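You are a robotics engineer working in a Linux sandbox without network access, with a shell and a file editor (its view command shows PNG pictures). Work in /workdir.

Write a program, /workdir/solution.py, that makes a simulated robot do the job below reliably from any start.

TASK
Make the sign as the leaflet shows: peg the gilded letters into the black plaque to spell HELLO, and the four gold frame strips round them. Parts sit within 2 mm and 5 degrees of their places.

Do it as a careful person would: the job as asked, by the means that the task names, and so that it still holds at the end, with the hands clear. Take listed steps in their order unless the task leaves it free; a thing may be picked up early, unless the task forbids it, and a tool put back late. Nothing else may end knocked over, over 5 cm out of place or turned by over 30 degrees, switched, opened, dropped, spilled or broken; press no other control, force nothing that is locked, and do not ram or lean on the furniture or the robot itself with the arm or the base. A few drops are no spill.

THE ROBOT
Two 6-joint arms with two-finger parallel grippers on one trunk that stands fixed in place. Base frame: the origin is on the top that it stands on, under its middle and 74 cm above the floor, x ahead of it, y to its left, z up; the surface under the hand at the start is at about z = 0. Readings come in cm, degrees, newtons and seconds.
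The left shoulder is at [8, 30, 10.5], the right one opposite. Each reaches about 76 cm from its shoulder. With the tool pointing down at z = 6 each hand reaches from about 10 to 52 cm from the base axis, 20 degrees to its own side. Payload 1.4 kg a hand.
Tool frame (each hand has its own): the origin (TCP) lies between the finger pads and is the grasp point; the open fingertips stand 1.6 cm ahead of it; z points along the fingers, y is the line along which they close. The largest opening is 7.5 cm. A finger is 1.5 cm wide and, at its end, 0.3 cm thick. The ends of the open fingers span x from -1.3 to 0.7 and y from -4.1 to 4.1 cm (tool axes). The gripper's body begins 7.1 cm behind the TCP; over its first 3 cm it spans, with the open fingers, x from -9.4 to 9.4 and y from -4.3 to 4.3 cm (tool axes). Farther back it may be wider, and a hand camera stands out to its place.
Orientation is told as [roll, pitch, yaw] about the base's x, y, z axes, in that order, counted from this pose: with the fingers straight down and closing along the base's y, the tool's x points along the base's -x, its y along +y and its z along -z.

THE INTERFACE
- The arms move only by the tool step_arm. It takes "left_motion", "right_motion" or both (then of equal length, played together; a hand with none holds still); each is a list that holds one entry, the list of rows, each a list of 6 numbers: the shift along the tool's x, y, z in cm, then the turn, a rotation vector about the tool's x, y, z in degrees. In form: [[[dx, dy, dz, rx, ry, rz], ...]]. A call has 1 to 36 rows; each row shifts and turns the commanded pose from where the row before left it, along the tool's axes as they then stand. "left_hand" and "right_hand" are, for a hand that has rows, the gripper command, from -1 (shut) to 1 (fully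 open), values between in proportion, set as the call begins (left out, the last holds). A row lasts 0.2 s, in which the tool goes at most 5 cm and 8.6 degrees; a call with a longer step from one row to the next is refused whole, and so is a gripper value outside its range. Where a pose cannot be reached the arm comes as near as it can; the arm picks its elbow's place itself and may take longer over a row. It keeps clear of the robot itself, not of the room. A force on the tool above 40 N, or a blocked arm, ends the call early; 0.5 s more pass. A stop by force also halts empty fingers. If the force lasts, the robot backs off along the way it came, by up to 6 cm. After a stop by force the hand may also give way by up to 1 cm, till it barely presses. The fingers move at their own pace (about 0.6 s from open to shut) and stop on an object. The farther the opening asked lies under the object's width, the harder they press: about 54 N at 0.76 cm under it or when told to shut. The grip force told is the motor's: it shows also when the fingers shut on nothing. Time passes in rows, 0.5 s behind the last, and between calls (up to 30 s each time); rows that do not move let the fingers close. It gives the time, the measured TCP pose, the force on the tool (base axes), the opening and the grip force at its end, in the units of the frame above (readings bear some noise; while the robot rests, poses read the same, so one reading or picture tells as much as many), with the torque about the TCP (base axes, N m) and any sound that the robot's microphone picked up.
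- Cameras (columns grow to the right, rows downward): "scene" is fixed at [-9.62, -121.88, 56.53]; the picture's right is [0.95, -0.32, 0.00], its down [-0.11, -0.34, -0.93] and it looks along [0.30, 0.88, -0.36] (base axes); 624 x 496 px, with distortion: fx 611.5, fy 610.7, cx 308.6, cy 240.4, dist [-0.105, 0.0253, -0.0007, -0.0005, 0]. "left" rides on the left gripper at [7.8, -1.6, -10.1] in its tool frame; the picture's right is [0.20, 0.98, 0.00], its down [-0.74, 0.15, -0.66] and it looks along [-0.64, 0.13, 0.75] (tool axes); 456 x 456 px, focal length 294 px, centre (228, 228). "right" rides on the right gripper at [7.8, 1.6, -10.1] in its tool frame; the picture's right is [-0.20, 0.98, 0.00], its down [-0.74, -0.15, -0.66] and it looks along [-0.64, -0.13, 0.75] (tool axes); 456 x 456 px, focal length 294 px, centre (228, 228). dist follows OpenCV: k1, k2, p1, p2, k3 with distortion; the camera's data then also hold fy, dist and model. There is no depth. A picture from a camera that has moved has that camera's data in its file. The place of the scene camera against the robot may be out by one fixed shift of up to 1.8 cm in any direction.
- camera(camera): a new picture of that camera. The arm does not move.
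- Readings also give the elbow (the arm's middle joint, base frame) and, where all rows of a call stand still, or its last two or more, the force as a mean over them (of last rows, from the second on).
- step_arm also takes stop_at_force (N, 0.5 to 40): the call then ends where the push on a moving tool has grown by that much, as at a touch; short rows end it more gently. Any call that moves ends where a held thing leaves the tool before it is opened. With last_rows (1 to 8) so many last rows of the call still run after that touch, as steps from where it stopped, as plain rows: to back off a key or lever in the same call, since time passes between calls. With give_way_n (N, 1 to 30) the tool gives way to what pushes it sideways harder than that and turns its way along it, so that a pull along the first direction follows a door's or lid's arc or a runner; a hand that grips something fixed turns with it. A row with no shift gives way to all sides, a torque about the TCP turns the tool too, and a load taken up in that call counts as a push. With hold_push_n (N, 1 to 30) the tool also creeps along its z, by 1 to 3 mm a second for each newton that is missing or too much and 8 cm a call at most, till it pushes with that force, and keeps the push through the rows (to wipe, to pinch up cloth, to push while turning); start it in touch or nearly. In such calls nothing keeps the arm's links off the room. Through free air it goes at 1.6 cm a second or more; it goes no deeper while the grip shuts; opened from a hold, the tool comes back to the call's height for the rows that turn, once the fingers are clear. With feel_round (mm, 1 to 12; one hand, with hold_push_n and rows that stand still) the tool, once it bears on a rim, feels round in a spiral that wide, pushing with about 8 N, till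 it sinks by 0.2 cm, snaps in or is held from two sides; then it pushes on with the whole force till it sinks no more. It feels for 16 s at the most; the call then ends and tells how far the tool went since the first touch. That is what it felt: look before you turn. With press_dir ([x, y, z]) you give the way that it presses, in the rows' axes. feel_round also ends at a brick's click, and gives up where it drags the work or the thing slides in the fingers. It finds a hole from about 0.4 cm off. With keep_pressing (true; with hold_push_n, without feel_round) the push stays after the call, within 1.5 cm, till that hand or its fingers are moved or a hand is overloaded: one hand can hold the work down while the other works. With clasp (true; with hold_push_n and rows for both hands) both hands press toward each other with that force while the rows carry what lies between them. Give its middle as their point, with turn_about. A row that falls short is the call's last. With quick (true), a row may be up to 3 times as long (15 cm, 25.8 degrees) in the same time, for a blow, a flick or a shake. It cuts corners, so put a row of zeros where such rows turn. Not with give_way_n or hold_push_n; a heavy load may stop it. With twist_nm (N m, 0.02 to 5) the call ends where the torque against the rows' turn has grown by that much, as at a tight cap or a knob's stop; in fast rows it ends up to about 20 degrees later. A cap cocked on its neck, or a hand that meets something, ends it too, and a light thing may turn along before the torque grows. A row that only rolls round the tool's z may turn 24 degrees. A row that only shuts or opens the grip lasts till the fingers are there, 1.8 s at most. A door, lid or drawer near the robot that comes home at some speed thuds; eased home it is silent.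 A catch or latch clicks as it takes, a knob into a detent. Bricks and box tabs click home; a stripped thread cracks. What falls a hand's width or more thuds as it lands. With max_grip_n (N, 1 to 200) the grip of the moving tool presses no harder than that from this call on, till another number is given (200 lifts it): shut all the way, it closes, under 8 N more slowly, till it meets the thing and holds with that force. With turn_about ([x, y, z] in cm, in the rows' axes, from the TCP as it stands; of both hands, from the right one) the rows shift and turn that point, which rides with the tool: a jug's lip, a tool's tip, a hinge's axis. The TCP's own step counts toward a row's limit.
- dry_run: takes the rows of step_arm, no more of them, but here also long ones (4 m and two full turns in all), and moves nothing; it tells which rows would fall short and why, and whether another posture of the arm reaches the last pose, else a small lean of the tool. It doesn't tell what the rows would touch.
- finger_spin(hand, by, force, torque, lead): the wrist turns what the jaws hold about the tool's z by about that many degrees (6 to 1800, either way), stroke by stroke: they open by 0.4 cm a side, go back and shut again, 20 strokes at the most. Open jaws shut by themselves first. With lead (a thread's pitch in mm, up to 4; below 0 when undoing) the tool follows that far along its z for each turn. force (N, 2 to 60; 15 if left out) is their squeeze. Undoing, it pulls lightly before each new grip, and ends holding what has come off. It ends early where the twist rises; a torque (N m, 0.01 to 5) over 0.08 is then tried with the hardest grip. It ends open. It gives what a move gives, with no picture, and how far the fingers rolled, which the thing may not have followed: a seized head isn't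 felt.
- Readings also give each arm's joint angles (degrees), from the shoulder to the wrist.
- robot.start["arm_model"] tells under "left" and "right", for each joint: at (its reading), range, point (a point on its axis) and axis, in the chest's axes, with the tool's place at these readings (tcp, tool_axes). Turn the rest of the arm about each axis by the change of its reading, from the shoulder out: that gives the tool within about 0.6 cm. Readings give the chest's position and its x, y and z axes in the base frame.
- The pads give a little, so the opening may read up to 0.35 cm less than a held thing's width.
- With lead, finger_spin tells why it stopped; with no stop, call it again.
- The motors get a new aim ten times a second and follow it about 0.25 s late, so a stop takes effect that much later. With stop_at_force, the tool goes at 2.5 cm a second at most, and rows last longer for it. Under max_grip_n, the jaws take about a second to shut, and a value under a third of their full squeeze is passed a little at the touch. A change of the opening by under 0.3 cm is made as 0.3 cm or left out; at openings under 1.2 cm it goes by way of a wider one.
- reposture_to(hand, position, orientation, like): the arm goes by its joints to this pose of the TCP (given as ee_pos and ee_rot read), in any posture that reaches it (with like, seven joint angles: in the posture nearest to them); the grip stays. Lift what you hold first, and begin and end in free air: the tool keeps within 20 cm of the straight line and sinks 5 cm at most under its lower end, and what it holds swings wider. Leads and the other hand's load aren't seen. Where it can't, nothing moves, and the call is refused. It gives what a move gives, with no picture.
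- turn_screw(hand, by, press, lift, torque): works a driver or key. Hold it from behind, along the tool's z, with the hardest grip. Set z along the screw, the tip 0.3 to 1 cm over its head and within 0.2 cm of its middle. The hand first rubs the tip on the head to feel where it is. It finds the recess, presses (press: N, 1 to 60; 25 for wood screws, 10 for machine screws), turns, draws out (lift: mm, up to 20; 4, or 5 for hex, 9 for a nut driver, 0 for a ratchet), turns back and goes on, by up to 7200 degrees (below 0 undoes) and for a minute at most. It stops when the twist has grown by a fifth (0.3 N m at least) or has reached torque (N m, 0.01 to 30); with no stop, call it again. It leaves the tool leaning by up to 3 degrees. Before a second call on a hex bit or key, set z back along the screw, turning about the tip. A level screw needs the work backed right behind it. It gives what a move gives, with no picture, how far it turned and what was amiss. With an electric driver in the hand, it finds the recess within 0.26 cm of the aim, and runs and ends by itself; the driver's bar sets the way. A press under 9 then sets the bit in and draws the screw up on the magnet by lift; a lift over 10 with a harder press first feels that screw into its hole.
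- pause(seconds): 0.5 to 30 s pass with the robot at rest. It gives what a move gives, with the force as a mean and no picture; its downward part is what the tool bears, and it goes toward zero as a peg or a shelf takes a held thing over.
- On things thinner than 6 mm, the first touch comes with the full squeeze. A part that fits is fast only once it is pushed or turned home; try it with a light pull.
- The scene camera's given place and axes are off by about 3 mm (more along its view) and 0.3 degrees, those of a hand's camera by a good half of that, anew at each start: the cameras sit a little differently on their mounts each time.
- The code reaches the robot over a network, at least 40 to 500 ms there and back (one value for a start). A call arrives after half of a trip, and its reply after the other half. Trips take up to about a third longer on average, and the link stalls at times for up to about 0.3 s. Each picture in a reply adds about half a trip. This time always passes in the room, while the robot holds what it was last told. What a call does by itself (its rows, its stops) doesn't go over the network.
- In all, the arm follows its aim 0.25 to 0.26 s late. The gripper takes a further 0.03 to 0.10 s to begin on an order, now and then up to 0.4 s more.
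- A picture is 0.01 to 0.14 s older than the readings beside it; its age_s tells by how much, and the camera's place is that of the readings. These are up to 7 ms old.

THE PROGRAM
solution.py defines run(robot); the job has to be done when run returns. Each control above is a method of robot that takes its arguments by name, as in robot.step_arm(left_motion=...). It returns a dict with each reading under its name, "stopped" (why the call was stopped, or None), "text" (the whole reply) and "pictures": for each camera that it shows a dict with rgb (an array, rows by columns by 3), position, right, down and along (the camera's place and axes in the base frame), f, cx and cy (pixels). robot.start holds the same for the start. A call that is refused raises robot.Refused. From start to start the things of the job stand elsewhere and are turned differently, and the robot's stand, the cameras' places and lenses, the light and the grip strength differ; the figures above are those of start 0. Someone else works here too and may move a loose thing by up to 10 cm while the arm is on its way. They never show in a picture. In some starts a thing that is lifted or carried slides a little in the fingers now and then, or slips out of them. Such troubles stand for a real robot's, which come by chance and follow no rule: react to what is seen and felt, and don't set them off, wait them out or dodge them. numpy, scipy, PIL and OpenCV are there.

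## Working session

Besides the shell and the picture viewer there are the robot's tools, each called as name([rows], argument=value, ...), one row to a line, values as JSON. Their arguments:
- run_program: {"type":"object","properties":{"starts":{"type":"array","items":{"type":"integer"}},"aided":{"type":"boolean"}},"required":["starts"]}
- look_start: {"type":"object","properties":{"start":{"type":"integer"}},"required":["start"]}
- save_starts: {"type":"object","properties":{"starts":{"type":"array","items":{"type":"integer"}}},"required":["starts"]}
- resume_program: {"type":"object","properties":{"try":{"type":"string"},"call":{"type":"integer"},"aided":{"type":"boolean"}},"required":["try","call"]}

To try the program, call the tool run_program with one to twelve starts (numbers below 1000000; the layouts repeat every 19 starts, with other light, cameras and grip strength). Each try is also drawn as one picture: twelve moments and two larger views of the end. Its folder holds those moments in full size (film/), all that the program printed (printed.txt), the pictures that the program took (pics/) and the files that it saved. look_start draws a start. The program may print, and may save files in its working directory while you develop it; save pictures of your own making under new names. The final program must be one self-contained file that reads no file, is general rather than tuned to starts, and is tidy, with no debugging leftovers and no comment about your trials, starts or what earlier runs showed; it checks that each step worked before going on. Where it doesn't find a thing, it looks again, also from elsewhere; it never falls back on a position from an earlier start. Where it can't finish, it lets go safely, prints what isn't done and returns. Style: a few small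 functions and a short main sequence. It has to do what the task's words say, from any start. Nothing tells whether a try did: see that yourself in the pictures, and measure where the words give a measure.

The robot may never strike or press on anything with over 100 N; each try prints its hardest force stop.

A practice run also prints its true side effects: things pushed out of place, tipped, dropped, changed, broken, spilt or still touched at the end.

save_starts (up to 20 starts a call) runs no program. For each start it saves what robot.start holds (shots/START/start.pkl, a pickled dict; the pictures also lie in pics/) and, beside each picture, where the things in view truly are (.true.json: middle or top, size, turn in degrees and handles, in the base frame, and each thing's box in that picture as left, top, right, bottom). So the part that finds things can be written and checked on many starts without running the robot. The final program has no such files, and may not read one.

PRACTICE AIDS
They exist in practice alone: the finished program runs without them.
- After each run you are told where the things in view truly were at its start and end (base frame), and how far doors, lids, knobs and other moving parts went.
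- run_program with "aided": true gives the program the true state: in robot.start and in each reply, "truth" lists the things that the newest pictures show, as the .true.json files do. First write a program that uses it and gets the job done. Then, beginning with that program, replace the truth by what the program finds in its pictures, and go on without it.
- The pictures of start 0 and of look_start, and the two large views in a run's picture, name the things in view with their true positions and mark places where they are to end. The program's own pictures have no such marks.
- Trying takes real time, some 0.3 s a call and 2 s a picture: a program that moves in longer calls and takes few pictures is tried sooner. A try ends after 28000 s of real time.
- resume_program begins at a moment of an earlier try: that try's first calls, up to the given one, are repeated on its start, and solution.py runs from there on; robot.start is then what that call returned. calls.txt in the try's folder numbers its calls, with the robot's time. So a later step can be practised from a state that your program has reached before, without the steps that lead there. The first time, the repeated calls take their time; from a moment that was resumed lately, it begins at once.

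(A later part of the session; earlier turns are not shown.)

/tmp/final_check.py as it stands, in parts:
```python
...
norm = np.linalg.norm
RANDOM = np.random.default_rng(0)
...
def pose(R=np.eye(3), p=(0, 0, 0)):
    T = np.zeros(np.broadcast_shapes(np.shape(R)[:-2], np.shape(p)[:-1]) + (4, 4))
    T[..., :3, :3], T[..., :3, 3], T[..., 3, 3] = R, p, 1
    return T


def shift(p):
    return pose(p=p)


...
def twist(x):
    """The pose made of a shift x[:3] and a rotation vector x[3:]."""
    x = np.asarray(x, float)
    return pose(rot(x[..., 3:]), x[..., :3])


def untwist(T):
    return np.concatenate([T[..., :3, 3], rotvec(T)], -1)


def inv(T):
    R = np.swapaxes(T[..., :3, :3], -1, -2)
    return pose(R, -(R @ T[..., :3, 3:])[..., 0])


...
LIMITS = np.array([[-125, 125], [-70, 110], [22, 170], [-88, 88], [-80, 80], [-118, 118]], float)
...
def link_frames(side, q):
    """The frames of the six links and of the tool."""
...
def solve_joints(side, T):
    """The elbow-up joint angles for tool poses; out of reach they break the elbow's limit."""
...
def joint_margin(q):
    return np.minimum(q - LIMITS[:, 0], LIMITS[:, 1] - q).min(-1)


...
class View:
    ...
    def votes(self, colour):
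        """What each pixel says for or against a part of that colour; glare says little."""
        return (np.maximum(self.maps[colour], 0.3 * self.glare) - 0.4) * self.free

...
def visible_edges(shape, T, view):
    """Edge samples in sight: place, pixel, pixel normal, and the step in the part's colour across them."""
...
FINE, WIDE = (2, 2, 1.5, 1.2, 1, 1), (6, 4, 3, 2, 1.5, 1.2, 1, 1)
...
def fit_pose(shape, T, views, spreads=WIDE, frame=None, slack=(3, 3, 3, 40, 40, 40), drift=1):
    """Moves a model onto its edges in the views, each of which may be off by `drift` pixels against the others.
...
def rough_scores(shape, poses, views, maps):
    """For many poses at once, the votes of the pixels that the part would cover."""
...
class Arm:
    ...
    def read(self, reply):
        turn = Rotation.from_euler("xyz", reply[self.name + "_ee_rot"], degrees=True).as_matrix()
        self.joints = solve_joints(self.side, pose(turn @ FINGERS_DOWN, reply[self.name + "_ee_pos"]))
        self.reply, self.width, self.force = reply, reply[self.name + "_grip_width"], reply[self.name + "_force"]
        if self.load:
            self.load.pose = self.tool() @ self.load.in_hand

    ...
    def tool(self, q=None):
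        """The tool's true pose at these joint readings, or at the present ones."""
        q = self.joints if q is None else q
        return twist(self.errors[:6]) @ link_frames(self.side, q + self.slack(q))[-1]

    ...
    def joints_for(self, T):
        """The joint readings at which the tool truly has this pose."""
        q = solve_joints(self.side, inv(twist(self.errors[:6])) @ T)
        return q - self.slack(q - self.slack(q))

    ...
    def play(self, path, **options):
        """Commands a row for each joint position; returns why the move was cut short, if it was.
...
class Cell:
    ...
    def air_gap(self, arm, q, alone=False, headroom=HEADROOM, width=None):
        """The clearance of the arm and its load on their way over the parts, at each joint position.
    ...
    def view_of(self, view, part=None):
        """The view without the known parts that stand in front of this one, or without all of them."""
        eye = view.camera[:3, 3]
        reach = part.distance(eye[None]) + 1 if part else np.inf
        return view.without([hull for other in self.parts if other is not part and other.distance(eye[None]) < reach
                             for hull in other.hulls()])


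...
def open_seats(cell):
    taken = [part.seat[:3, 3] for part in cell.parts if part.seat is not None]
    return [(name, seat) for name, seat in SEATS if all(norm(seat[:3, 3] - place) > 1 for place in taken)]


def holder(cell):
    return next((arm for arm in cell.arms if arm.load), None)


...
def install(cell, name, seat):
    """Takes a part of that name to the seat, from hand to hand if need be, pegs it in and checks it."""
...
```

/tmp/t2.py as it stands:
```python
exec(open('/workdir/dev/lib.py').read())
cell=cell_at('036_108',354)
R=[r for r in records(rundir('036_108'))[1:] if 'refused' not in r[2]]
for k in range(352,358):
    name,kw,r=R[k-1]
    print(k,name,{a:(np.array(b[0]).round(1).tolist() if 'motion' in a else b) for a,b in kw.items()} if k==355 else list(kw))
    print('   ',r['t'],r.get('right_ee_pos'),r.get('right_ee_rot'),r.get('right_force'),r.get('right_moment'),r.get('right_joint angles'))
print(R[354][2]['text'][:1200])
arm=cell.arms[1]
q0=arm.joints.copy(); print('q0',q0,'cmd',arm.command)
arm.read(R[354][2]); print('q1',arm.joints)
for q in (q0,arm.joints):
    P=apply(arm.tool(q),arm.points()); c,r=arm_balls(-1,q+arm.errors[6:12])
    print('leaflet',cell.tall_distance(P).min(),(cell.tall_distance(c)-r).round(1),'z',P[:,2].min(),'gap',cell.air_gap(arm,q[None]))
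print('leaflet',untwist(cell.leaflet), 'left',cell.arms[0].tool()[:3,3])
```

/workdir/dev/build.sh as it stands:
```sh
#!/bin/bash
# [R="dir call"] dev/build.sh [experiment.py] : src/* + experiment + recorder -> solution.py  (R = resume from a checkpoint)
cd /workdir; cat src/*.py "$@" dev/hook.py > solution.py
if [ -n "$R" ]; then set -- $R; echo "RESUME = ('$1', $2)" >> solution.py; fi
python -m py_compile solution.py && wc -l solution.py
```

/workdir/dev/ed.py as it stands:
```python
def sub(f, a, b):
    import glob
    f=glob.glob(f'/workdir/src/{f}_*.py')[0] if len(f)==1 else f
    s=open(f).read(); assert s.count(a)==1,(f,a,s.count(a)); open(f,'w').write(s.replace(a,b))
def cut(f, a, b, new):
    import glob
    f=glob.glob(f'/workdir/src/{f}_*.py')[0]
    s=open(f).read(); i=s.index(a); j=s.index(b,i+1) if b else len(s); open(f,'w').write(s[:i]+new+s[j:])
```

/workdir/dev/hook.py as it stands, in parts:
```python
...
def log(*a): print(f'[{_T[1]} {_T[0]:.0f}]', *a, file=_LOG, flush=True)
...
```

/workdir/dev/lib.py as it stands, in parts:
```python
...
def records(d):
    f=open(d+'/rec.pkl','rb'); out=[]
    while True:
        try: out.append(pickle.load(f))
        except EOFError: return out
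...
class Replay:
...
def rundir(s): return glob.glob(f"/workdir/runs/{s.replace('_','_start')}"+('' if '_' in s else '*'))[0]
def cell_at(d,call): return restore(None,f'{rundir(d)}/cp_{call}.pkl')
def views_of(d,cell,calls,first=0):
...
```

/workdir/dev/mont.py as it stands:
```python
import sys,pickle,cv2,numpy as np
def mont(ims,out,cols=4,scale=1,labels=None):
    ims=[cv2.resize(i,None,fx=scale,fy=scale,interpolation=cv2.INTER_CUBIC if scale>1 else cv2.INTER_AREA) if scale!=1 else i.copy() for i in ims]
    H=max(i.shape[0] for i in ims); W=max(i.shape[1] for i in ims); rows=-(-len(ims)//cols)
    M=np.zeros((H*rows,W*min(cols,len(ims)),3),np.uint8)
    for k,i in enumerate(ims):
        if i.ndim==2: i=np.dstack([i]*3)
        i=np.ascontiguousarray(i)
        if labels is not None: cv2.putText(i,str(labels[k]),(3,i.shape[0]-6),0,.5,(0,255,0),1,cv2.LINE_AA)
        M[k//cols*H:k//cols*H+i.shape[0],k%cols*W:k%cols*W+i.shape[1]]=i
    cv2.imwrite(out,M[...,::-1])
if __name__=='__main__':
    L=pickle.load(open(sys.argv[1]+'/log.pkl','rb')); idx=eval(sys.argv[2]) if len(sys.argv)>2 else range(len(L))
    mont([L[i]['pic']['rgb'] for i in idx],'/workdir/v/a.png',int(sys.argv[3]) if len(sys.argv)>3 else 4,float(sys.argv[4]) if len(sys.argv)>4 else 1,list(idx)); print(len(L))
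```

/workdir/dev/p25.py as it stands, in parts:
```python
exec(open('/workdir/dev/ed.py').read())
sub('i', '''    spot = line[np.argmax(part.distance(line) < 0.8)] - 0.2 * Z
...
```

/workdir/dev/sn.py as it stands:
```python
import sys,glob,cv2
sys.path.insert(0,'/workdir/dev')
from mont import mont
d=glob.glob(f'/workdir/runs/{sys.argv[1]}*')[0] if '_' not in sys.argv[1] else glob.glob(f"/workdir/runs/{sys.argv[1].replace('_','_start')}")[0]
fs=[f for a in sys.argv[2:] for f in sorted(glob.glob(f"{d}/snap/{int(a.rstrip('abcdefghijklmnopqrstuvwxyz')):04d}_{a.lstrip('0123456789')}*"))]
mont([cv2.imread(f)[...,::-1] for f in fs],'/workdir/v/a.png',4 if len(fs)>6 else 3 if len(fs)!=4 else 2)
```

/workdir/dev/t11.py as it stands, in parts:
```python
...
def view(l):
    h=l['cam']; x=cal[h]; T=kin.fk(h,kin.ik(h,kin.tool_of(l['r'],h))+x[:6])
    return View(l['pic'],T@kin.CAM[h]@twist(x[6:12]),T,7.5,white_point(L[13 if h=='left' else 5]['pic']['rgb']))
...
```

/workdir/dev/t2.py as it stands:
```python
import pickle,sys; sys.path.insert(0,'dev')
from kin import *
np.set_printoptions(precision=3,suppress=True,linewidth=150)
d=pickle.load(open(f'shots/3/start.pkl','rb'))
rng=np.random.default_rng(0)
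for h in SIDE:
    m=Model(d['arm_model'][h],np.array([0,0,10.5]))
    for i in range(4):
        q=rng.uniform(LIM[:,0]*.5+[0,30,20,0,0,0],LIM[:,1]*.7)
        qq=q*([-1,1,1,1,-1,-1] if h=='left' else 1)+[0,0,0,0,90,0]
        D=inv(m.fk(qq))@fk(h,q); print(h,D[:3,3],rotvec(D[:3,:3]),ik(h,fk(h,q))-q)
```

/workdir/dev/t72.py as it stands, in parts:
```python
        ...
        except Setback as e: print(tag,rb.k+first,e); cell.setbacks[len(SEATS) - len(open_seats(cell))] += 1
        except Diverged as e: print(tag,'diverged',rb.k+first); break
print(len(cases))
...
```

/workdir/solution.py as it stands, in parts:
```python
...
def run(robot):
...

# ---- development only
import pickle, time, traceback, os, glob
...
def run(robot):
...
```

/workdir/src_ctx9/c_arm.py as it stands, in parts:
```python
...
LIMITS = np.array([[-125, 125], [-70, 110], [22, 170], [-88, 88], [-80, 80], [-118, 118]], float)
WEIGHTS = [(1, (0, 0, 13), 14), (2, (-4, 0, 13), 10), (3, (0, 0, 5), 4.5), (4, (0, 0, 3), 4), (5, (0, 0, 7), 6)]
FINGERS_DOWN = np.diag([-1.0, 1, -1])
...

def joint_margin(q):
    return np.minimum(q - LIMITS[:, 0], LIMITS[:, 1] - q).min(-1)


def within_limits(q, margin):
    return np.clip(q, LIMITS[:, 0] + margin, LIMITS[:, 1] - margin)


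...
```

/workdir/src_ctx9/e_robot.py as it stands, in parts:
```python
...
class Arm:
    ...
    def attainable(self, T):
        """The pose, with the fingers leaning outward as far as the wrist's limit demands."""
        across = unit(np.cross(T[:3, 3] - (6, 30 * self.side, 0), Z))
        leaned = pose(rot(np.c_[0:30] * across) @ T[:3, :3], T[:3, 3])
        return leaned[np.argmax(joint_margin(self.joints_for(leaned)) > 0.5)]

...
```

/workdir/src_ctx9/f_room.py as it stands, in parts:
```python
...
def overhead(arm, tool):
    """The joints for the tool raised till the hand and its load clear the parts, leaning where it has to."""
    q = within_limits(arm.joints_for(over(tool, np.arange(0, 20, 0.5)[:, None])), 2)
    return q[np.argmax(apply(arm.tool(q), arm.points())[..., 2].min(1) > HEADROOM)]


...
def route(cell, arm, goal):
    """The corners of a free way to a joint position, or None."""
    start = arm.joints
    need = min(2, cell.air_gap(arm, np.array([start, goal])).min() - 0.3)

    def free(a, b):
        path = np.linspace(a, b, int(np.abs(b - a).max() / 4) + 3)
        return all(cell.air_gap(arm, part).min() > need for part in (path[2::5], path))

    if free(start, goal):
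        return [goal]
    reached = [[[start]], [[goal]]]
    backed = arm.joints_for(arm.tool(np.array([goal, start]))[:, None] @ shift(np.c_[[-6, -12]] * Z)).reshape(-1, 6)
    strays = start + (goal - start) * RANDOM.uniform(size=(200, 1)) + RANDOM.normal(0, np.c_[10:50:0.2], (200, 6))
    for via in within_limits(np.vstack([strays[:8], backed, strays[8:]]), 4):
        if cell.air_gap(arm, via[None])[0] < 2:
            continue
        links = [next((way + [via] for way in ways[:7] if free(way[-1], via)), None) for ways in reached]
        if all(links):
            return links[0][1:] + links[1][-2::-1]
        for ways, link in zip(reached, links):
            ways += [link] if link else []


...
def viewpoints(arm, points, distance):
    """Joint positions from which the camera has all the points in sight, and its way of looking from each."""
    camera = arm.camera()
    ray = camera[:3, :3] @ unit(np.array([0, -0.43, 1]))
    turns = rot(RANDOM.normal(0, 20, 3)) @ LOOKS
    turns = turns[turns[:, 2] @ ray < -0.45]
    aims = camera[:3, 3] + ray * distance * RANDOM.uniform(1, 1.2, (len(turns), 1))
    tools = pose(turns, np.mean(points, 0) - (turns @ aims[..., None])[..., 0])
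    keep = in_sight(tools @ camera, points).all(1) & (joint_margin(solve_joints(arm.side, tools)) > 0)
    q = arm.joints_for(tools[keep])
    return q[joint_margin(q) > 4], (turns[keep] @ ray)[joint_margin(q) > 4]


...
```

```bash
cd /workdir && sed -i "s/r\['t'\],r.get/r.get('t'),r.get/" /tmp/t2.py && python /tmp/t2.py
```

```text
352 step_arm ['right_motion']
    766.8 [50.55, 2.49, 5.55] [-4.2, -33.7, 92.5] [-8.3, -5.2, -2.9] [0.03, -0.08, 0.04] [31.7, 54.1, 0.0, 43.6, 60.4, 63.4, -54.3]
353 step_arm ['right_motion']
    768.7 [49.36, 1.6, 12.0] [-3.9, -33.7, 92.3] [-6.9, -3.5, -5.1] [0.4, -0.78, 0.01] [31.5, 55.7, 0.0, 25.4, 77.3, 63.3, -54.5]
354 camera ['camera']
    None None None None None None
355 step_arm {'right_motion': [[-1.4, 0.3, 0.5, 0.6, -1.1, -0.8], [-2.8, 0.7, 1.0, 1.1, -2.3, -1.6], [-2.8, 0.8, 1.0, 0.9, -2.4, -1.4], [-2.8, 1.0, 1.0, 0.7, -2.5, -1.3], [-2.7, 1.1, 1.0, 0.5, -2.6, -1.2], [-2.7, 1.2, 1.0, 0.3, -2.7, -1.1], [-2.4, 1.1, 0.8, 0.2, -2.7, -0.3], [0.0, -0.2, -0.5, 0.6, -1.3, 5.6], [-0.0, -0.1, -0.5, 0.5, -1.3, 5.6], [-0.0, -0.1, -0.6, 0.4, -1.4, 5.6], [-0.0, -0.0, -0.6, 0.2, -1.4, 5.6], [-0.0, 0.0, -0.6, 0.1, -1.4, 5.6], [0.0, 0.1, -0.7, -0.0, -1.4, 5.6], [0.0, 0.1, -0.7, -0.2, -1.4, 5.6], [0.1, 0.1, -0.7, -0.3, -1.4, 5.6], [0.1, 0.1, -0.8, -0.4, -1.3, 5.6], [0.1, 0.2, -0.8, -0.5, -1.3, 5.6], [0.2, 0.2, -0.8, -0.7, -1.2, 5.6], [0.2, 0.2, -0.9, -0.8, -1.1, 5.6], [0.3, 0.2, -0.9, -0.9, -1.1, 5.6], [0.3, 0.1, -1.0, -1.0, -1.0, 5.6], [0.4, 0.1, -1.0, -1.0, -0.8, 5.6], [0.4, 0.1, -1.1, -1.1, -0.7, 5.6], [0.5, 0.0, -1.1, -1.2, -0.6, 5.6], [0.5, -0.0, -1.1, -1.2, -0.5, 5.6], [0.5, -0.1, -1.2, -1.2, -0.3, 5.6], [0.6, -0.2, -1.2, -1.2, -0.2, 5.6], [0.6, -0.3, -1.3, -1.2, -0.1, 5.6], [0.6, -0.4, -1.3, -1.2, 0.1, 5.6], [0.6, -0.5, -1.3, -1.2, 0.2, 5.6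], [0.3, -0.3, -0.7, -0.6, 0.1, 2.8], [0.0, 0.0, 0.0, 0.0, 0.0, 0.0]]}
    771.3 [44.49, 8.9, 12.03] [-1.6, -35.9, 93.9] [3.8, 1.6, 0.2] [0.07, 0.11, -0.04] [40.4, 57.6, 0.0, 22.3, 75.4, 62.9, -47.0]
356 step_arm ['left_motion']
    772.2 [44.62, 8.78, 12.0] [-1.9, -35.9, 94.3] [0.5, 1.5, -0.4] [-0.01, 0.04, -0.02] [40.2, 57.6, 0.0, 22.4, 75.4, 62.9, -47.5]
357 step_arm ['right_motion']
    773.2 [44.62, 8.78, 12.0] [-1.9, -35.9, 94.3] [0.6, 1.0, -0.6] [0.03, 0.04, -0.04] [40.2, 57.6, 0.0, 22.4, 75.4, 62.9, -47.5]
t: 771.3
left_ee_pos: [17.6, 49.98, 22.44]
left_ee_rot: [1.6, -27.5, 59.6]
left_force: [0.1, -0.4, -0.5]
left_moment: [-0.03, 0.01, -0.01]
left_grip_width: 4.14
left_grasp_force: 0.0
left_joint angles: [-58.5, -20.0, 0.0, 99.2, 73.3, 92.1, 1.0]
left_elbow: [2.31, 23.99, 35.31]
right_ee_pos: [44.49, 8.9, 12.03]
right_ee_rot: [-1.6, -35.9, 93.9]
right_force: [3.8, 1.6, 0.2]
right_moment: [0.07, 0.11, -0.04]
right_grip_width: 1.1
right_grasp_force: 58.8
right_joint angles: [40.4, 57.6, 0.0, 22.3, 75.4, 62.9, -47.0]
right_elbow: [24.5, -14.31, 24.6]
right joints allow a turn about the tool's z of: [0.0, -70.0]
chest position: [0.0, -0.0, 10.48]
chest axes: [[1.0, 0.0, 0.0], [0.0, 1.0, 0.0], [0.0, 0.0, 1.0]]
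stops so far: 1, the hardest at 40 N
stopped in row 6 (right hand): the force on the tool passed its limit at 40 N (the readings are from after the stop); the commanded pose is now the measured one
q0 [ 31.5   55.55  25.65  77.15 -26.74 -54.41] cmd [ 31.47  55.77  25.44  77.83 -26.88 -54.6 ]
q1 [ 40.39  57.75  22.14  75.5  -27.04 -46.99]
leaflet 5.712868 [20.3 19.4 18.8 19.4 21.1 22.7 26.6 26.9 22.9 16.9  8.6 12.3] z 9.198727681184787 gap [3.65]
leaflet 10.262044 [20.3 19.1 17.7 17.5 18.5 19.5 23.  27.7 25.6 20.3 12.8 15.7] z 9.057481888917133 gap [0.14]
leaflet [51.53  7.97  0.    0.02 29.   -0.08] left [17.33 49.03 22.01]
```

```bash
cd /workdir && cat > /tmp/t3.py <<'E'
exec(open('/workdir/dev/lib.py').read())
cell=cell_at('036_108',354)
R=[r for r in records(rundir('036_108'))[1:] if 'refused' not in r[2]]
arm=cell.arms[1]
T=link_frames(-1,arm.command)[-1]
for row in R[354][1]['right_motion'][0][:10]:
    T=T@twist(np.array(row)); q=solve_joints(-1,T); print(T[:3,3],q, cell.air_gap(arm,q[None]))
print(R[0][2]['text'][:100] if 'text' in R[0][2] else '')
S=records(rundir('036_108'))[0][2]
for j in S['arm_model']['right']['joints'] if 'joints' in S['arm_model']['right'] else []: print(j)
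print(S['arm_model']['right'].keys())
# how near the elbow came to its limit in this batch, and the force read there
for d in sorted(glob.glob('/workdir/runs/036_start*')):
    out=[]
    for k,(n,kw,r) in enumerate(records(d)[1:]):
        for a in ('left','right'):
            if a+'_motion' in kw and a+'_force' in r and r[a+'_joint angles'][3]<30: out.append((k+1,r[a+'_joint angles'][3],int(norm(r[a+'_force']))))
    print(d[-3:],out[:12])
E
python /tmp/t3.py
```

```text
[48.86  2.96 12.18] [ 32.94  55.51  25.62  75.97 -26.84 -53.33] [3.62]
[48.07  5.84 12.92] [ 35.82  55.01  25.97  72.31 -26.75 -50.83] [3.97]
[47.1   8.64 13.71] [ 38.64  54.52  26.31  68.73 -26.67 -48.38] [4.31]
[45.94 11.36 14.57] [ 41.4   54.04  26.65  65.23 -26.59 -45.98] [4.65]
[44.61 13.98 15.47] [ 44.11  53.57  26.97  61.79 -26.51 -43.63] [4.97]
[43.12 16.5  16.43] [ 46.77  53.1   27.3   58.42 -26.44 -41.32] [5.3]
[41.67 18.63 17.37] [ 49.04  52.46  28.    55.12 -26.46 -38.72] [6.]
[41.8  18.25 17.72] [ 48.17  50.13  32.26  51.92 -27.34 -33.11] [7.28]
[41.88 17.84 18.07] [ 47.3   47.79  36.55  48.7  -28.22 -27.47] [7.49]
[41.91 17.4  18.42] [ 46.42  45.43  40.87  45.46 -29.12 -21.79] [7.75]
t: 2.9
left_ee_pos: [21.5, 50.87, 12.12]
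left_ee_rot: [-0.2, 0.5, 0.6]
left_force: [0.0, 0.5, -0.1]

dict_keys(['at', 'range', 'point', 'axis', 'slides', 'tcp', 'tool_axes'])
100 []
101 []
102 []
103 []
104 [(257, 28.2, 6), (412, 22.7, 0)]
105 []
106 []
107 []
108 [(344, 29.9, 7), (353, 25.4, 9), (355, 22.3, 4), (357, 22.4, 1)]
109 [(326, 23.5, 7)]
110 []
111 []
```

```bash
cd /workdir && cat > dev/x_stretch.py <<'E'

def make_sign(cell):
    arm = cell.arms[1]
    f = open('/workdir/runs/036_start108/rec.pkl', 'rb'); R = []
    while len(R) < 360:
        r = pickle.load(f)
        if 'refused' not in r[2]: R.append(r)
    rows = np.array(R[355][1]['right_motion'][0][:7])
    T, path = link_frames(-1, arm.command)[-1], [arm.command]
    for row in rows:
        T = T @ twist(row); path.append(solve_joints(-1, T))
    path = np.array(path)
    for a, b in zip(path, path[1:]):
        stopped = arm.play(np.linspace(a, b, 5)[1:])
        log('slow', b, arm.joints, arm.force, stopped)
    for split in (2, 1):
        arm.play(np.linspace(arm.command, path[0], 30)[1:])
        log('back', arm.joints, arm.force)
        stopped = arm.play(np.vstack([np.linspace(a, b, split + 1)[1:] for a, b in zip(path, path[1:])]))
        log('split', split, arm.joints, arm.force, stopped)
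    raise RuntimeError('enough')
E
R="036_start108 354" dev/build.sh dev/x_stretch.py
```

```text
2031 solution.py
```

resume_program(try="036_start108", call=354)

```text
start 108: the program ran to its end; ended at 799 s after 11 calls; force stops 1, the hardest at 40 N; side effects: sign long1 is still touched; picture: runs/037_start108/film.png
truly, at the start (base frame, cm): gilded letter middle [38.4, -23.8, 2.2], turned -170.0 degrees; gilded letter middle [27.7, 48.1, 1.5], turned -44.0 degrees; gilded letter middle [51.8, 40.3, 1.1], turned 9.0 degrees; gilded letter middle [40.1, 52.5, 1.8], turned -58.0 degrees; gilded letter middle [20.3, 42.1, 1.1], turned -164.0 degrees; long frame strip middle [40.7, 10.0, 2.4], turned -90.0 degrees; long frame strip middle [51.0, 9.1, 1.1], turned 87.0 degrees; short frame strip middle [45.3, -17.4, 2.4], turned 119.0 degrees; short frame strip middle [28.4, -23.3, 2.2], turned -51.0 degrees; masking tape middle [64.7, -57.0, 1.3], turned 110.0 degrees; sign project board middle [35.7, 10.0, 1.1], turned -90.0 degrees; black sign plaque middle [30.1, 10.0, 1.8], turned -90.0 degrees; sign leaflet middle [62.6, 8.8, 13.3], turned -88.0 degrees
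truly, at the end (base frame, cm): gilded letter middle [30.1, 19.6, 2.7], turned -90.0 degrees; gilded letter middle [30.2, 14.8, 2.7], turned -89.0 degrees; gilded letter middle [30.1, 10.0, 2.7], turned -90.0 degrees; gilded letter middle [30.2, 5.2, 2.7], turned -90.0 degrees; gilded letter middle [30.1, 0.4, 2.7], turned 90.0 degrees; long frame strip middle [40.7, 10.0, 2.4], turned -90.0 degrees; long frame strip middle [41.4, 25.0, 15.3], turned 93.0 degrees; short frame strip middle [45.3, -17.4, 2.4], turned 119.0 degrees; short frame strip middle [28.4, -23.3, 2.2], turned -51.0 degrees; sign project board middle [35.7, 10.0, 1.1], turned -90.0 degrees; black sign plaque middle [30.1, 10.0, 1.8], turned -90.0 degrees; sign leaflet middle [62.6, 8.8, 13.3], turned -88.0 degrees
Traceback (most recent call last):
  File "solution.py", line 2027, in run
    try: _run(robot)
         ~~~~^^^^^^^
  File "solution.py", line 1936, in run
    make_sign(cell)
    ~~~~~~~~~^^^^^^
  File "solution.py", line 1965, in make_sign
    raise RuntimeError('enough')
RuntimeError: enough
```

```bash
cd /workdir && cut -c1-250 $(ls -d runs/*_start108 | tail -1)/log.txt | head -24
```

```text
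[355 771]   stopped: stopped in row 4 (right hand): the force on the tool passed its limit at 40 N (the readings are from after the stop); the commanded pose is now the measured one
[355 771] slow [ 32.94  55.51  25.62  75.97 -26.84 -53.33] [ 32.57  59.05  21.96  76.37 -26.63 -54.13] [1.8, 1.8, -0.7] stopped in row 4 (right hand): the force on the tool passed its limit at 40 N (the readings are from after the stop); the commande
[356 772] slow [ 35.82  55.01  25.97  72.31 -26.75 -50.83] [ 35.75  53.2   27.67  71.17 -26.5  -51.43] [-4.7, -3.2, -2.3] None
[357 774] slow [ 38.64  54.52  26.31  68.73 -26.67 -48.38] [ 38.43  54.6   27.87  68.73 -26.55 -49.07] [6.7, 4.6, 0.9] None
[358 775] slow [ 41.4   54.04  26.65  65.23 -26.59 -45.98] [ 41.52  54.68  24.63  65.8  -26.47 -46.58] [-2.0, -2.5, -1.5] None
[359 777] slow [ 44.11  53.57  26.97  61.79 -26.51 -43.63] [ 43.97  53.9   26.11  62.28 -26.51 -44.25] [-4.9, -4.2, -1.5] None
[360 778] slow [ 46.77  53.1   27.3   58.42 -26.44 -41.32] [ 46.74  53.52  26.74  59.73 -26.35 -41.79] [-4.1, -4.3, -1.3] None
[361 780] slow [ 49.04  52.46  28.    55.12 -26.46 -38.72] [ 48.99  52.41  28.76  55.94 -26.4  -39.44] [4.0, 4.9, 0.7] None
[362 787] back [ 31.49  55.93  25.09  76.4  -26.89 -53.96] [-5.1, -3.4, -0.7]
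[363 790] split 2 [ 48.95  51.29  30.45  55.25 -26.55 -39.29] [5.1, 4.8, 1.5] None
[364 797] back [ 31.59  58.05  21.7   74.96 -27.04 -54.05] [-22.3, -12.0, -14.2]
[365 799] split 1 [ 48.92  54.77  25.27  58.19 -26.7  -39.29] [5.4, 4.6, 0.7] None
[365 799] Traceback (most recent call last):
  File "solution.py", line 2027, in run
    try: _run(robot)
         ~~~~^^^^^^^
  File "solution.py", line 1936, in run
    make_sign(cell)
    ~~~~~~~~~^^^^^^
  File "solution.py", line 1965, in make_sign
    raise RuntimeError('enough')
RuntimeError: enough

[365 799] cpu 0
```

```bash
cd /workdir && cat > dev/p26.py <<'E'
exec(open('/workdir/dev/ed.py').read())
sub('c', '''WEIGHTS = [''', '''# Kept spare where there is a choice: with the elbow all but straight, a millimetre more would drive it into its stop.
SPARE = np.array([0, 0, 8, 0, 0, 0])
WEIGHTS = [''')
sub('c', '''def joint_margin(q):
    return np.minimum(q - LIMITS[:, 0], LIMITS[:, 1] - q).min(-1)


def within_limits(q, margin):
    return np.clip(q, LIMITS[:, 0] + margin, LIMITS[:, 1] - margin)
''', '''def joint_margin(q, spare=0):
    return np.minimum(q - spare - LIMITS[:, 0], LIMITS[:, 1] - q).min(-1)


def within_limits(q, margin, spare=0):
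    return np.clip(q, LIMITS[:, 0] + spare + margin, LIMITS[:, 1] - margin)
''')
sub('e', 'joint_margin(self.joints_for(leaned)) > 0.5', 'joint_margin(self.joints_for(leaned), SPARE) > 0.5')
sub('f', 'np.arange(0, 20, 0.5)[:, None])), 2)', 'np.arange(0, 20, 0.5)[:, None])), 2, SPARE)')
sub('f', 'backed, strays[8:]]), 4)', 'backed, strays[8:]]), 4, SPARE)')
sub('f', '''    return q[joint_margin(q) > 4], (turns[keep] @ ray)[joint_margin(q) > 4]
''', '''    roomy = joint_margin(q, SPARE) > 4
    return q[roomy], (turns[keep] @ ray)[roomy]
''')
E
python dev/p26.py && grep -n "within_limits\|joint_margin" src/*.py | cut -c1-170 && cat > dev/x_stretch.py <<'E'

def make_sign(cell):
    install(cell, *open_seats(cell)[0])
    raise RuntimeError('enough')
E
R="036_start108 341" dev/build.sh dev/x_stretch.py
```

```text
src/c_arm.py:45:def joint_margin(q, spare=0):
src/c_arm.py:49:def within_limits(q, margin, spare=0):
src/e_robot.py:56:        return leaned[np.argmax(joint_margin(self.joints_for(leaned), SPARE) > 0.5)]
src/f_room.py:70:        return np.minimum(np.minimum(gaps.min(1), own.min((1, 2))), joint_margin(q))
src/f_room.py:90:    q = within_limits(arm.joints_for(over(tool, np.arange(0, 20, 0.5)[:, None])), 2, SPARE)
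src/f_room.py:123:    for via in within_limits(np.vstack([strays[:8], backed, strays[8:]]), 4, SPARE):
src/f_room.py:164:    keep = in_sight(tools @ camera, points).all(1) & (joint_margin(solve_joints(arm.side, tools)) > 0)
src/f_room.py:166:    roomy = joint_margin(q, SPARE) > 4
src/i_plan.py:41:    margin = (joint_margin(q) + (0, overrun + 3, overrun)).min()
src/i_plan.py:43:    gap = cell.air_gap(arm, within_limits(q, 2), True, -3, hold.width + room).min() if spare > -0.15 else -np.inf
src/i_plan.py:95:    margins = joint_margin(solve_joints(arm.side, MEETINGS) - arm.errors[6:12])
src/i_plan.py:105:        margins = np.minimum(margins, joint_margin(q))
src/j_handle.py:137:    margins = joint_margin(solve_joints(arm.side, tools))
src/j_handle.py:139:        margins = np.minimum(margins, joint_margin(solve_joints(taking.arm.side, tools @ part.in_hand @ taking.tool)))
2017 solution.py
```

resume_program(try="036_start108", call=341)

```text
start 108: the program ran to its end; ended at 947 s after 100 calls; force stops 0; side effects: none; picture: runs/038_start108/film.png
truly, at the start (base frame, cm): gilded letter middle [38.4, -23.8, 2.2], turned -170.0 degrees; gilded letter middle [27.7, 48.1, 1.5], turned -44.0 degrees; gilded letter middle [51.8, 40.3, 1.1], turned 9.0 degrees; gilded letter middle [40.1, 52.5, 1.8], turned -58.0 degrees; gilded letter middle [20.3, 42.1, 1.1], turned -164.0 degrees; long frame strip middle [40.7, 10.0, 2.4], turned -90.0 degrees; long frame strip middle [51.0, 9.1, 1.1], turned 87.0 degrees; short frame strip middle [45.3, -17.4, 2.4], turned 119.0 degrees; short frame strip middle [28.4, -23.3, 2.2], turned -51.0 degrees; masking tape middle [64.7, -57.0, 1.3], turned 110.0 degrees; sign project board middle [35.7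, 10.0, 1.1], turned -90.0 degrees; black sign plaque middle [30.1, 10.0, 1.8], turned -90.0 degrees; sign leaflet middle [62.6, 8.8, 13.3], turned -88.0 degrees
truly, at the end (base frame, cm): gilded letter middle [30.1, 14.9, 2.7], turned -90.0 degrees; gilded letter middle [30.1, 10.0, 2.7], turned -90.0 degrees; gilded letter middle [30.2, 5.2, 2.7], turned -90.0 degrees; gilded letter middle [30.1, 0.4, 2.7], turned 90.0 degrees; long frame strip middle [40.7, 10.0, 2.4], turned -90.0 degrees; long frame strip middle [35.1, 10.0, 2.7], turned 90.0 degrees; short frame strip middle [45.3, -17.4, 2.4], turned 119.0 degrees; short frame strip middle [28.4, -23.3, 2.2], turned -51.0 degrees; black sign plaque middle [30.1, 10.0, 1.8], turned -90.0 degrees; sign project board middle [35.7, 10.0, 1.1], turned -90.0 degrees; sign leaflet middle [62.6, 8.8, 13.3], turned -88.0 degrees
360 Setback: it is not clear how the long strip sits in the fingers
Traceback (most recent call last):
  File "solution.py", line 2013, in run
    try: _run(robot)
         ~~~~^^^^^^^
  File "solution.py", line 1939, in run
    make_sign(cell)
    ~~~~~~~~~^^^^^^
  File "solution.py", line 1951, in make_sign
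    raise RuntimeError('enough')
RuntimeError: enough
```

```bash
cd /workdir && D=$(ls -d runs/*_start108 | tail -1); cut -c1-200 $D/log.txt | grep -v "  sign" | head -14; python - $D <<'E'
import sys
exec(open('/workdir/dev/lib.py').read())
print([(k,r['right_joint angles'][3],int(norm(r['right_force']))) for k,(n,kw,r) in enumerate(records(sys.argv[1])[1:20]) if 'right_motion' in kw])
E
```

```text
[341 0] chosen long strip right 32.6 [  7.67   0.    -0.47   0.   -30.    -0.  ] 1.2 part [  50.      8.52    1.2   123.14 -131.01    0.04]
[347 760] sight [-0.1   0.1   0.01 -0.14  0.01 -0.1 ] 0.5 0.48
[349 762] sight [-0.03  0.03 -0.    0.05 -0.04  0.02] 0.54 0.46
[351 765] gripped 1.2 1.1 58.9 [-0.04  0.08  0.06  0.25 -0.06  0.12] [-2.8, -2.2, 1.8]
[354 769]   in hand [-0.   -0.07  0.    0.   -0.06  0.24] 0.28 0.51
[357 778]   stopped: stopped in row 8 (right hand): the force on the tool changed by as much as was asked; the commanded pose now lies on the row's line, as far along as the tool got
[357 778]   laid [  14.57   -0.44    1.18  137.73 -115.71   -0.34] [-0.2, -1.7, 0.4]
[360 782] SETBACK it is not clear how the long strip sits in the fingers 
[382 836] inspect long strip [  14.55   -0.57    1.4  -136.72  115.04   -1.72] 77 [('lo', 73)] 0.56 0.69
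[382 836] chosen long strip right 28.0 [-3.5   0.   -0.38  0.   -0.   -0.  ] 1.2 part [  14.55   -0.57    1.4  -136.72  115.04   -1.72]
[388 856] sight [ 0.13 -0.15 -0.   -0.07  0.09 -0.13] 0.45 0.79
[390 858] sight [-0.   -0.04 -0.   -0.02  0.1  -0.01] 0.44 0.79
[392 861] gripped 1.2 1.13 59.7 [ 0.05  0.05  0.03  0.03 -0.12 -0.39] [0.4, 1.9, 5.8]
[395 864]   in hand [-0.   -0.01  0.   -0.01 -0.08 -0.21] 0.48 0.8
[(0, 99.0, 4), (2, 31.3, 5), (3, 47.8, 10), (4, 47.7, 7), (6, 49.7, 2), (8, 51.7, 9), (9, 51.7, 3), (10, 44.9, 9), (11, 32.1, 7), (13, 123.8, 3), (14, 140.7, 2), (15, 143.9, 1), (16, 143.9, 1), (17, 139.1, 2), (18, 131.9, 3)]
```

```bash
cd /workdir && python dev/sn.py 036_110 452 457 461 465 467 478 && ls runs/036_start110/snap | sed -n '/^045/,/^048/p' | tr '\n' ' '; grep -n -A8 "^def sure" src/*.py | cut -c1-170
```

```text
0450_sight.jpg 0452_sight.jpg 0457_hand0.jpg 0461_hand0.jpg 0465_sight.jpg 0467_sight.jpg 0478_hand0.jpg 0500_inspect0.jpg 0500_inspect1.jpg 0500_inspect2.jpg 0506_sight.jpg 0508_sight.jpg 0513_hand0.jpg 0515_hand0.jpg 0519_sight.jpg 0521_sight.jpg 0529_hand0.jpg 0533_sign.jpg 0534_sign.jpg 0535_hand0.jpg 0535_hand1.jpg 0535_sign.jpg 0537_sign.jpg 0538_hand0.jpg 0538_hand1.jpg 0538_sign.jpg 0540_sign.jpg 0541_hand0.jpg 0541_hand1.jpg 0541_sign.jpg 0548_sign.jpg 0550_seated0.jpg 0550_seated1.jpg 0550_sign.jpg 0556_sight.jpg 0558_sight.jpg 0563_hand0.jpg 0567_sign.jpg 0568_sign.jpg 0569_hand0.jpg 0569_hand1.jpg 0569_sign.jpg 0571_sign.jpg 0572_hand0.jpg 0572_hand1.jpg 0572_sign.jpg 0574_sign.jpg 0575_hand0.jpg 0575_hand1.jpg 0575_sign.jpg 0577_sign.jpg 0578_hand0.jpg 0578_hand1.jpg 0578_sign.jpg 0585_sign.jpg 0587_seated0.jpg 0587_seated1.jpg 0587_sign.jpg 0590_sign.jpg 0593_sign.jpg 0596_seated0.jpg 0596_seated1.jpg 0596_seated2.jpg 0596_sign.jpg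 src/d_vision.py:175:def sure(fit, margin=0):
src/d_vision.py-176-    """Whether to trust a fit. Gilding mirrors other colours and shade dulls edges, so either cue may be weak."""
src/d_vision.py-177-    clear = fit.clarity > 0.3 + margin and 2 * fit.clarity + fit.showing > 1.15 + 3 * margin
src/d_vision.py-178-    return clear or fit.clarity > 0.17 + margin / 2 and fit.showing > 0.95
src/d_vision.py-179-
src/d_vision.py-180-
src/d_vision.py-181-def colour_match(shape, T, views):
src/d_vision.py-182-    """How far the colours bear a pose out, in square cm, and the share of the body that shows its colour."""
src/d_vision.py-183-    score = seen = expected = 0.0
```

View /workdir/v/a.png

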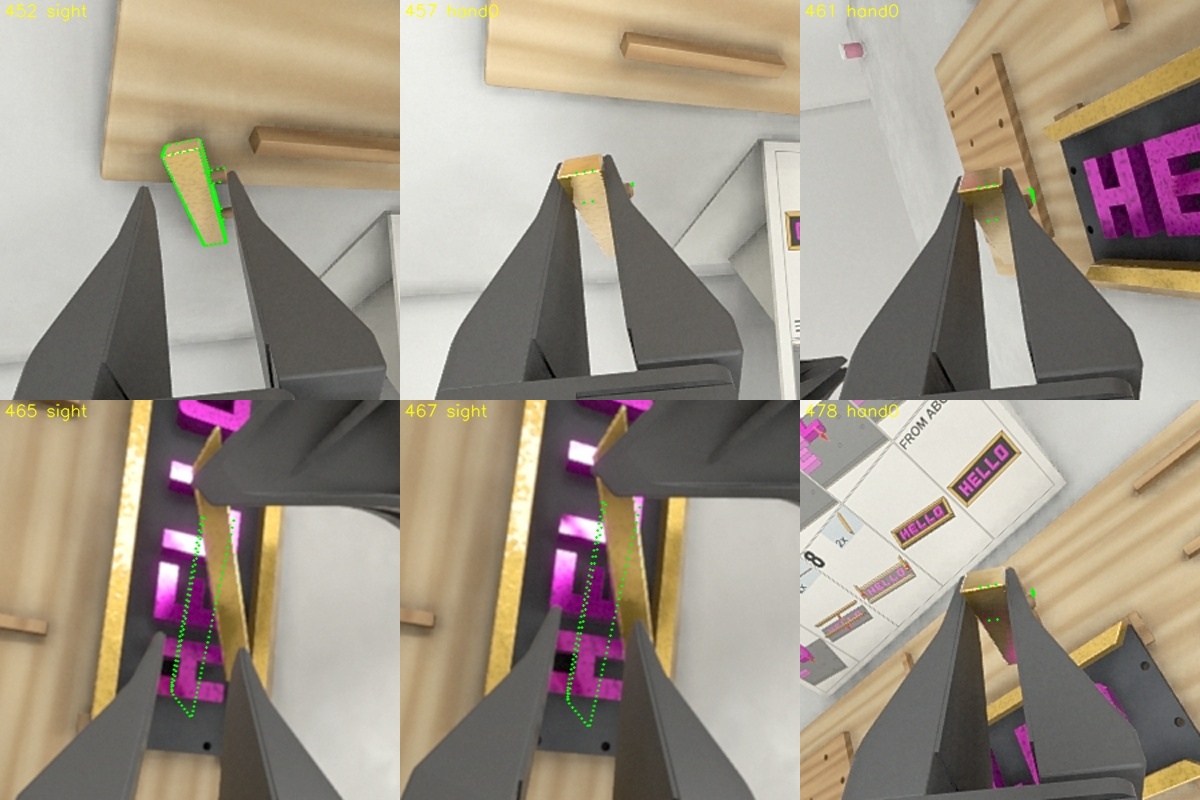

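```bash
cd /workdir && sed -n '/^Fit = /,$p' src/d_vision.py; python - <<'E'
import glob,re,numpy as np
num=lambda s:[float(x) for x in re.findall(r'-?\d+\.?\d*',s)]
n=0
for d in sorted(glob.glob('runs/02[468]_*')+glob.glob('runs/036_*')):
    try: L=open(d+'/log.txt').read().split('\n')
    except: continue
    hand=False
    for i,l in enumerate(L):
        if 'checkpoint' in l: hand='hand' in l
        body=l.split('] ',1)[-1]
        if body.startswith('sight') and hand:
            v=num(body); n+=1
            c,s=v[-2:]
            if not (c>.3 and 2*c+s>1.15 or c>.17 and s>.95): print(d[5:],'UNSURE',l[:90],'|',next(x for x in L[i:] if 'gripped' in x or 'SETB' in x)[:50])
        if body.startswith('  in hand'):
            v=num(body)
            if abs(v[4])>5: print(d[5:],'TURN',l[:90])
print(n)
E
```

```text
Fit = collections.namedtuple("Fit", "pose clarity evidence showing")


def fit_pose(shape, T, views, spreads=WIDE, frame=None, slack=(3, 3, 3, 40, 40, 40), drift=1):
    """Moves a model onto its edges in the views, each of which may be off by `drift` pixels against the others.

    `slack` is how far the pose may be expected to be off, along and about the axes of `frame`.
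    """
    frame = shift(at(T, shape.middle)) if frame is None else frame
    start, views, total = T, [copy.copy(view) for view in views], np.zeros(6 + 2 * len(views))
    prior = np.diag(np.r_[slack, [drift if len(views) > 1 else 1e-3] * 2 * len(views)] ** -2.0)
    for spread in spreads:
        matrix, vector, merits = prior.copy(), -prior @ total, [np.zeros(1)]
        for k, view in enumerate(views):
            place, pixel, normal, step = visible_edges(shape, T, view)
            if len(place) < 6:
                continue
            offset, merit, contrast = edge_offsets(view, shape.colour, pixel, normal, step, spread)
            offset = offset + SWELL * contrast
            moved = apply(frame @ twist(np.eye(6) * 1e-3) @ inv(frame), place)
            slope = np.zeros((len(total), len(place)))
            slope[:6], slope[6 + 2 * k:8 + 2 * k] = ((view.project(moved) - pixel) * normal).sum(2) * 1e3, normal.T
            weighted = slope * merit / spread ** 2
            matrix, vector = matrix + weighted @ slope.T, vector + weighted @ offset
            merits.append(merit)
        change = np.linalg.solve(matrix, vector)
        total = np.r_[untwist(twist(change[:6]) @ twist(total[:6])), total[6:] + change[6:]]
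        T = frame @ twist(total[:6]) @ inv(frame) @ start
        for view, pixels in zip(views, change[6:].reshape(-1, 2)):
            view.centre = view.centre + pixels
    merits, (agreement, showing) = np.concatenate(merits), colour_match(shape, T, views)
    return Fit(T, merits.mean(), (merits - 0.25).sum() / 10 + agreement, showing)


def best_shift(shape, T, view, shifts):
    """The pose, shifted so that the model's edges lie on the strongest edges of the picture."""
    place, _, normal, _ = visible_edges(shape, T, view)
    if len(place) == 0:
        return T
    pixels = view.project(place + shifts[:, None])
    steps = norm(lookup(view.image, pixels + normal) - lookup(view.image, pixels - normal), axis=2)
    return shift(shifts[np.tanh(steps / 30).sum(1).argmax()]) @ T


def sure(fit, margin=0):
    """Whether to trust a fit. Gilding mirrors other colours and shade dulls edges, so either cue may be weak."""
    clear = fit.clarity > 0.3 + margin and 2 * fit.clarity + fit.showing > 1.15 + 3 * margin
    return clear or fit.clarity > 0.17 + margin / 2 and fit.showing > 0.95


def colour_match(shape, T, views):
    """How far the colours bear a pose out, in square cm, and the share of the body that shows its colour."""
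    score = seen = expected = 0.0
    for view in views:
        body, pegs = ([apply(T, prism.corners) for prism in prisms] for prisms in (shape.body, shape.dowels))
        eye = at(inv(T), view.camera[:3, 3])
        labels = np.zeros(view.free.shape, np.uint8)
        for hulls, label in [(pegs, 2), (body, 1)][::1 if eye[2] > 0 else -1]:
            view.paint(labels, hulls, label)
        labels[view.free < 1] = 0
        own = view.votes(shape.colour)[labels == 1]
        wood = np.minimum(view.maps["peg"][labels == 2], 1 - view.maps[shape.colour][labels == 2])
        score += (own.sum() + 2 * (wood - 0.5).sum()) * (norm(eye - shape.middle) / view.focal) ** 2
        seen, expected = seen + (own + 0.4).sum(), expected + (1 - 0.5 * view.glare[labels == 1]).sum()
    return score, seen / max(expected, 150)


def rough_scores(shape, poses, views, maps):
    """For many poses at once, the votes of the pixels that the part would cover."""
    total = 0
    for view, votes in zip(views, maps):
        local = (inv(view.camera) @ poses).astype(np.float32)
        x, y, z = np.moveaxis(local[:, :3, :3] @ shape.patches.T + local[:, :3, 3:], 1, 0)
        facing = np.maximum(unit(inv(local)[:, :3, 3]).astype(np.float32) @ shape.areas.T, 0)
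        pixels = np.stack([x, y], -1) * (view.focal / np.maximum(z[..., None], 0.5)) + view.centre.astype(np.float32)
        total = total + (lookup(votes, pixels) * facing).sum(1)
    return total


def search(shape, poses, views, keep, axes):
    """The best few unlike poses that trial and error makes of these, turning them about the given axes."""
    maps = [cv2.GaussianBlur(view.votes(shape.colour), (0, 0), 2) for view in views]
    spread = np.r_[0.3, 0.3, 0.3, np.multiply(axes, 45 / shape.length)]
    for count, step in ((12, 1), (6, 0.7), (3, 0.5), (2, 0.35), (2, 0.25), (1, 0)):
        poses = poses[np.argsort(-rough_scores(shape, poses, views, maps))[:60 * keep]]
        poses = poses[unlike(shape, poses, count * keep)]
        moves = RANDOM.normal(0, step, (len(poses), 24, 6)) * spread
        moves[:, 0] = 0
        if step:
            poses = (poses[:, None] @ twist(moves)).reshape(-1, 4, 4)
    return poses


def unlike(shape, poses, count):
    """The places in the list of the first poses that are not turned much like an earlier one."""
    chosen, fresh = [], np.ones(len(poses), bool)
    while fresh.any() and len(chosen) < count:
        chosen.append(fresh.argmax())
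        for twin in shape.twins:
            fresh &= (poses[:, :3, :3] * (poses[chosen[-1]] @ twin)[:3, :3]).sum((1, 2)) < 2.75
    return chosen


026_start78 TURN [428 730]   in hand [-0.12 -0.    0.45 -0.12 -8.19 -1.69] 0.48 0.91
026_start78 UNSURE [434 746] sight [ 0.23 -0.21  0.32  0.05 -0.01 -0.02] 0.17 0.46 | [444 756] gripped 1.2 1.09 58.3 [ 0.25  0.04  0.04
026_start78 UNSURE [436 747] sight [ 0.14 -0.2   0.3   0.04  0.07  0.13] 0.15 0.44 | [444 756] gripped 1.2 1.09 58.3 [ 0.25  0.04  0.04
026_start85 TURN [510 881]   in hand [ 0.11 -0.03 -0.02  0.07  7.02  0.04] 0.53 0.64
036_start110 TURN [326 709]   in hand [-0.04 -0.03  0.09 -0.   -5.46 -0.54] 0.74 0.93
036_start110 TURN [457 924]   in hand [-0.29 -0.01 -0.25 -0.01 15.19  0.11] 0.48 0.2
036_start110 TURN [461 935]   in hand [-0.35  0.    0.57  0.    8.12 -0.04] 0.69 0.42
036_start110 UNSURE [465 942] sight [-0.17  0.01  0.06 -0.    0.    0.01] 0.09 0.08 | [470 948] gripped 1.2 0.0 41.9 [ 0.16 -0.03  0.02 
036_start110 UNSURE [467 944] sight [-0.17  0.03  0.05  0.04  0.08  0.18] 0.09 0.15 | [470 948] gripped 1.2 0.0 41.9 [ 0.16 -0.03  0.02 
152
```

```bash
cd /workdir && ls runs/036_start110/cp_4* runs/036_start106/cp_5* runs/038_start108/cp*; cat > /tmp/t4.py <<'E'
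exec(open('/workdir/dev/lib.py').read())
def trial(d,cp,call,undo):
    cell=cell_at(d,cp); arm=holder(cell); part=arm.load
    v=views_of(d,cell,[call])[call]
    frame=v.tool@shift(Z) if hasattr(v,'tool') else arm.tool()@shift(Z)
    T=frame@inv(twist(np.array(undo,float)))@inv(frame)@part.pose
    views=[cell.view_of(v,part)]; slack=(0.1, 0.05, 0.02, 0.1, 0.3, 1)
    fits=[fit_pose(part.shape,T,views,(4,3)+FINE,frame,slack,.2)]
    moves = RANDOM.normal(0, 1, (2000, 6)) * (0.2, 0, 0.3, 0, 70 / part.shape.length, 0)
    poses = frame @ twist(moves) @ inv(frame) @ T
    scores = rough_scores(part.shape, poses, views, [view.votes(part.shape.colour) for view in views])
    fits += [fit_pose(part.shape, P, views, WIDE, frame, slack, 0.2) for P in poses[np.argsort(-scores)[:6]]]
    for f in fits: print(untwist(inv(frame)@f.pose@inv(T)@frame),round(f.clarity,2),round(f.showing,2),round(f.evidence,1),len(visible_edges(part.shape,f.pose,views[0])[0]))
trial('036_110',457,457,[-0.29,-0.01,-0.25,-0.01,15.19,0.11])
E
python /tmp/t4.py
```

```text
runs/036_start106/cp_501.pkl
runs/036_start106/cp_513.pkl
runs/036_start106/cp_528.pkl
runs/036_start106/cp_56.pkl
runs/036_start106/cp_562.pkl
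runs/036_start106/cp_596.pkl
runs/036_start110/cp_408.pkl
runs/036_start110/cp_444.pkl
runs/036_start110/cp_457.pkl
runs/036_start110/cp_476.pkl
runs/038_start108/cp_395.pkl
runs/038_start108/cp_412.pkl
[ 0.04 -0.01  0.    0.    0.02 -0.07] 0.4 0.16 -0.3 31
[-0.58 -0.03  0.2  -0.04 16.94  0.26] 0.42 0.21 -0.2 7
[-0.28 -0.02  0.7  -0.05 16.03  0.41] 0.23 0.25 -0.6 21
[-0.19 -0.01 -0.04 -0.02 17.83  0.11] 0.05 0.26 -0.6 11
[-0.17 -0.02 -0.4  -0.02 17.35  0.15] 0.37 0.21 -0.3 6
[-0.19 -0.01  0.01 -0.01 15.83  0.11] 0.12 0.25 -0.6 12
[-0.15 -0.01 -0.45 -0.01 17.25  0.1 ] 0.36 0.2 -0.3 6
```

```bash
cd /workdir && nproc && cat > /tmp/t5.py <<'E'
import sys,os
os.environ['OMP_NUM_THREADS']=os.environ['OPENBLAS_NUM_THREADS']='1'
exec(open('/workdir/dev/lib.py').read())
d=sys.argv[1]; s=open(d+'/solution.py').read()
exec(s[:s.index('# ---- development only')])
counts=collections.defaultdict(list); _T=[0,0]
def log(*a): pass
def snap(tag,view,shape,T,centre=None): counts[tag].append((len(visible_edges(shape,T,view)[0]),robot.k))
robot=Replay(d)
try: run(robot)
except Diverged as e: print('diverged',e)
print(d[-3:],robot.k,{t:sorted(c)[:4] for t,c in counts.items() if t in('hand0','sight','sign')})
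E
ls -d runs/036_start* | xargs -P $(nproc) -n1 timeout 550 python /tmp/t5.py 2>&1 | grep -v "Setback\|sign is made"
```

```text
2
Still running in the background as job /tmp/bash_jobs.1000/c31878f97794 (pid 4669).
```

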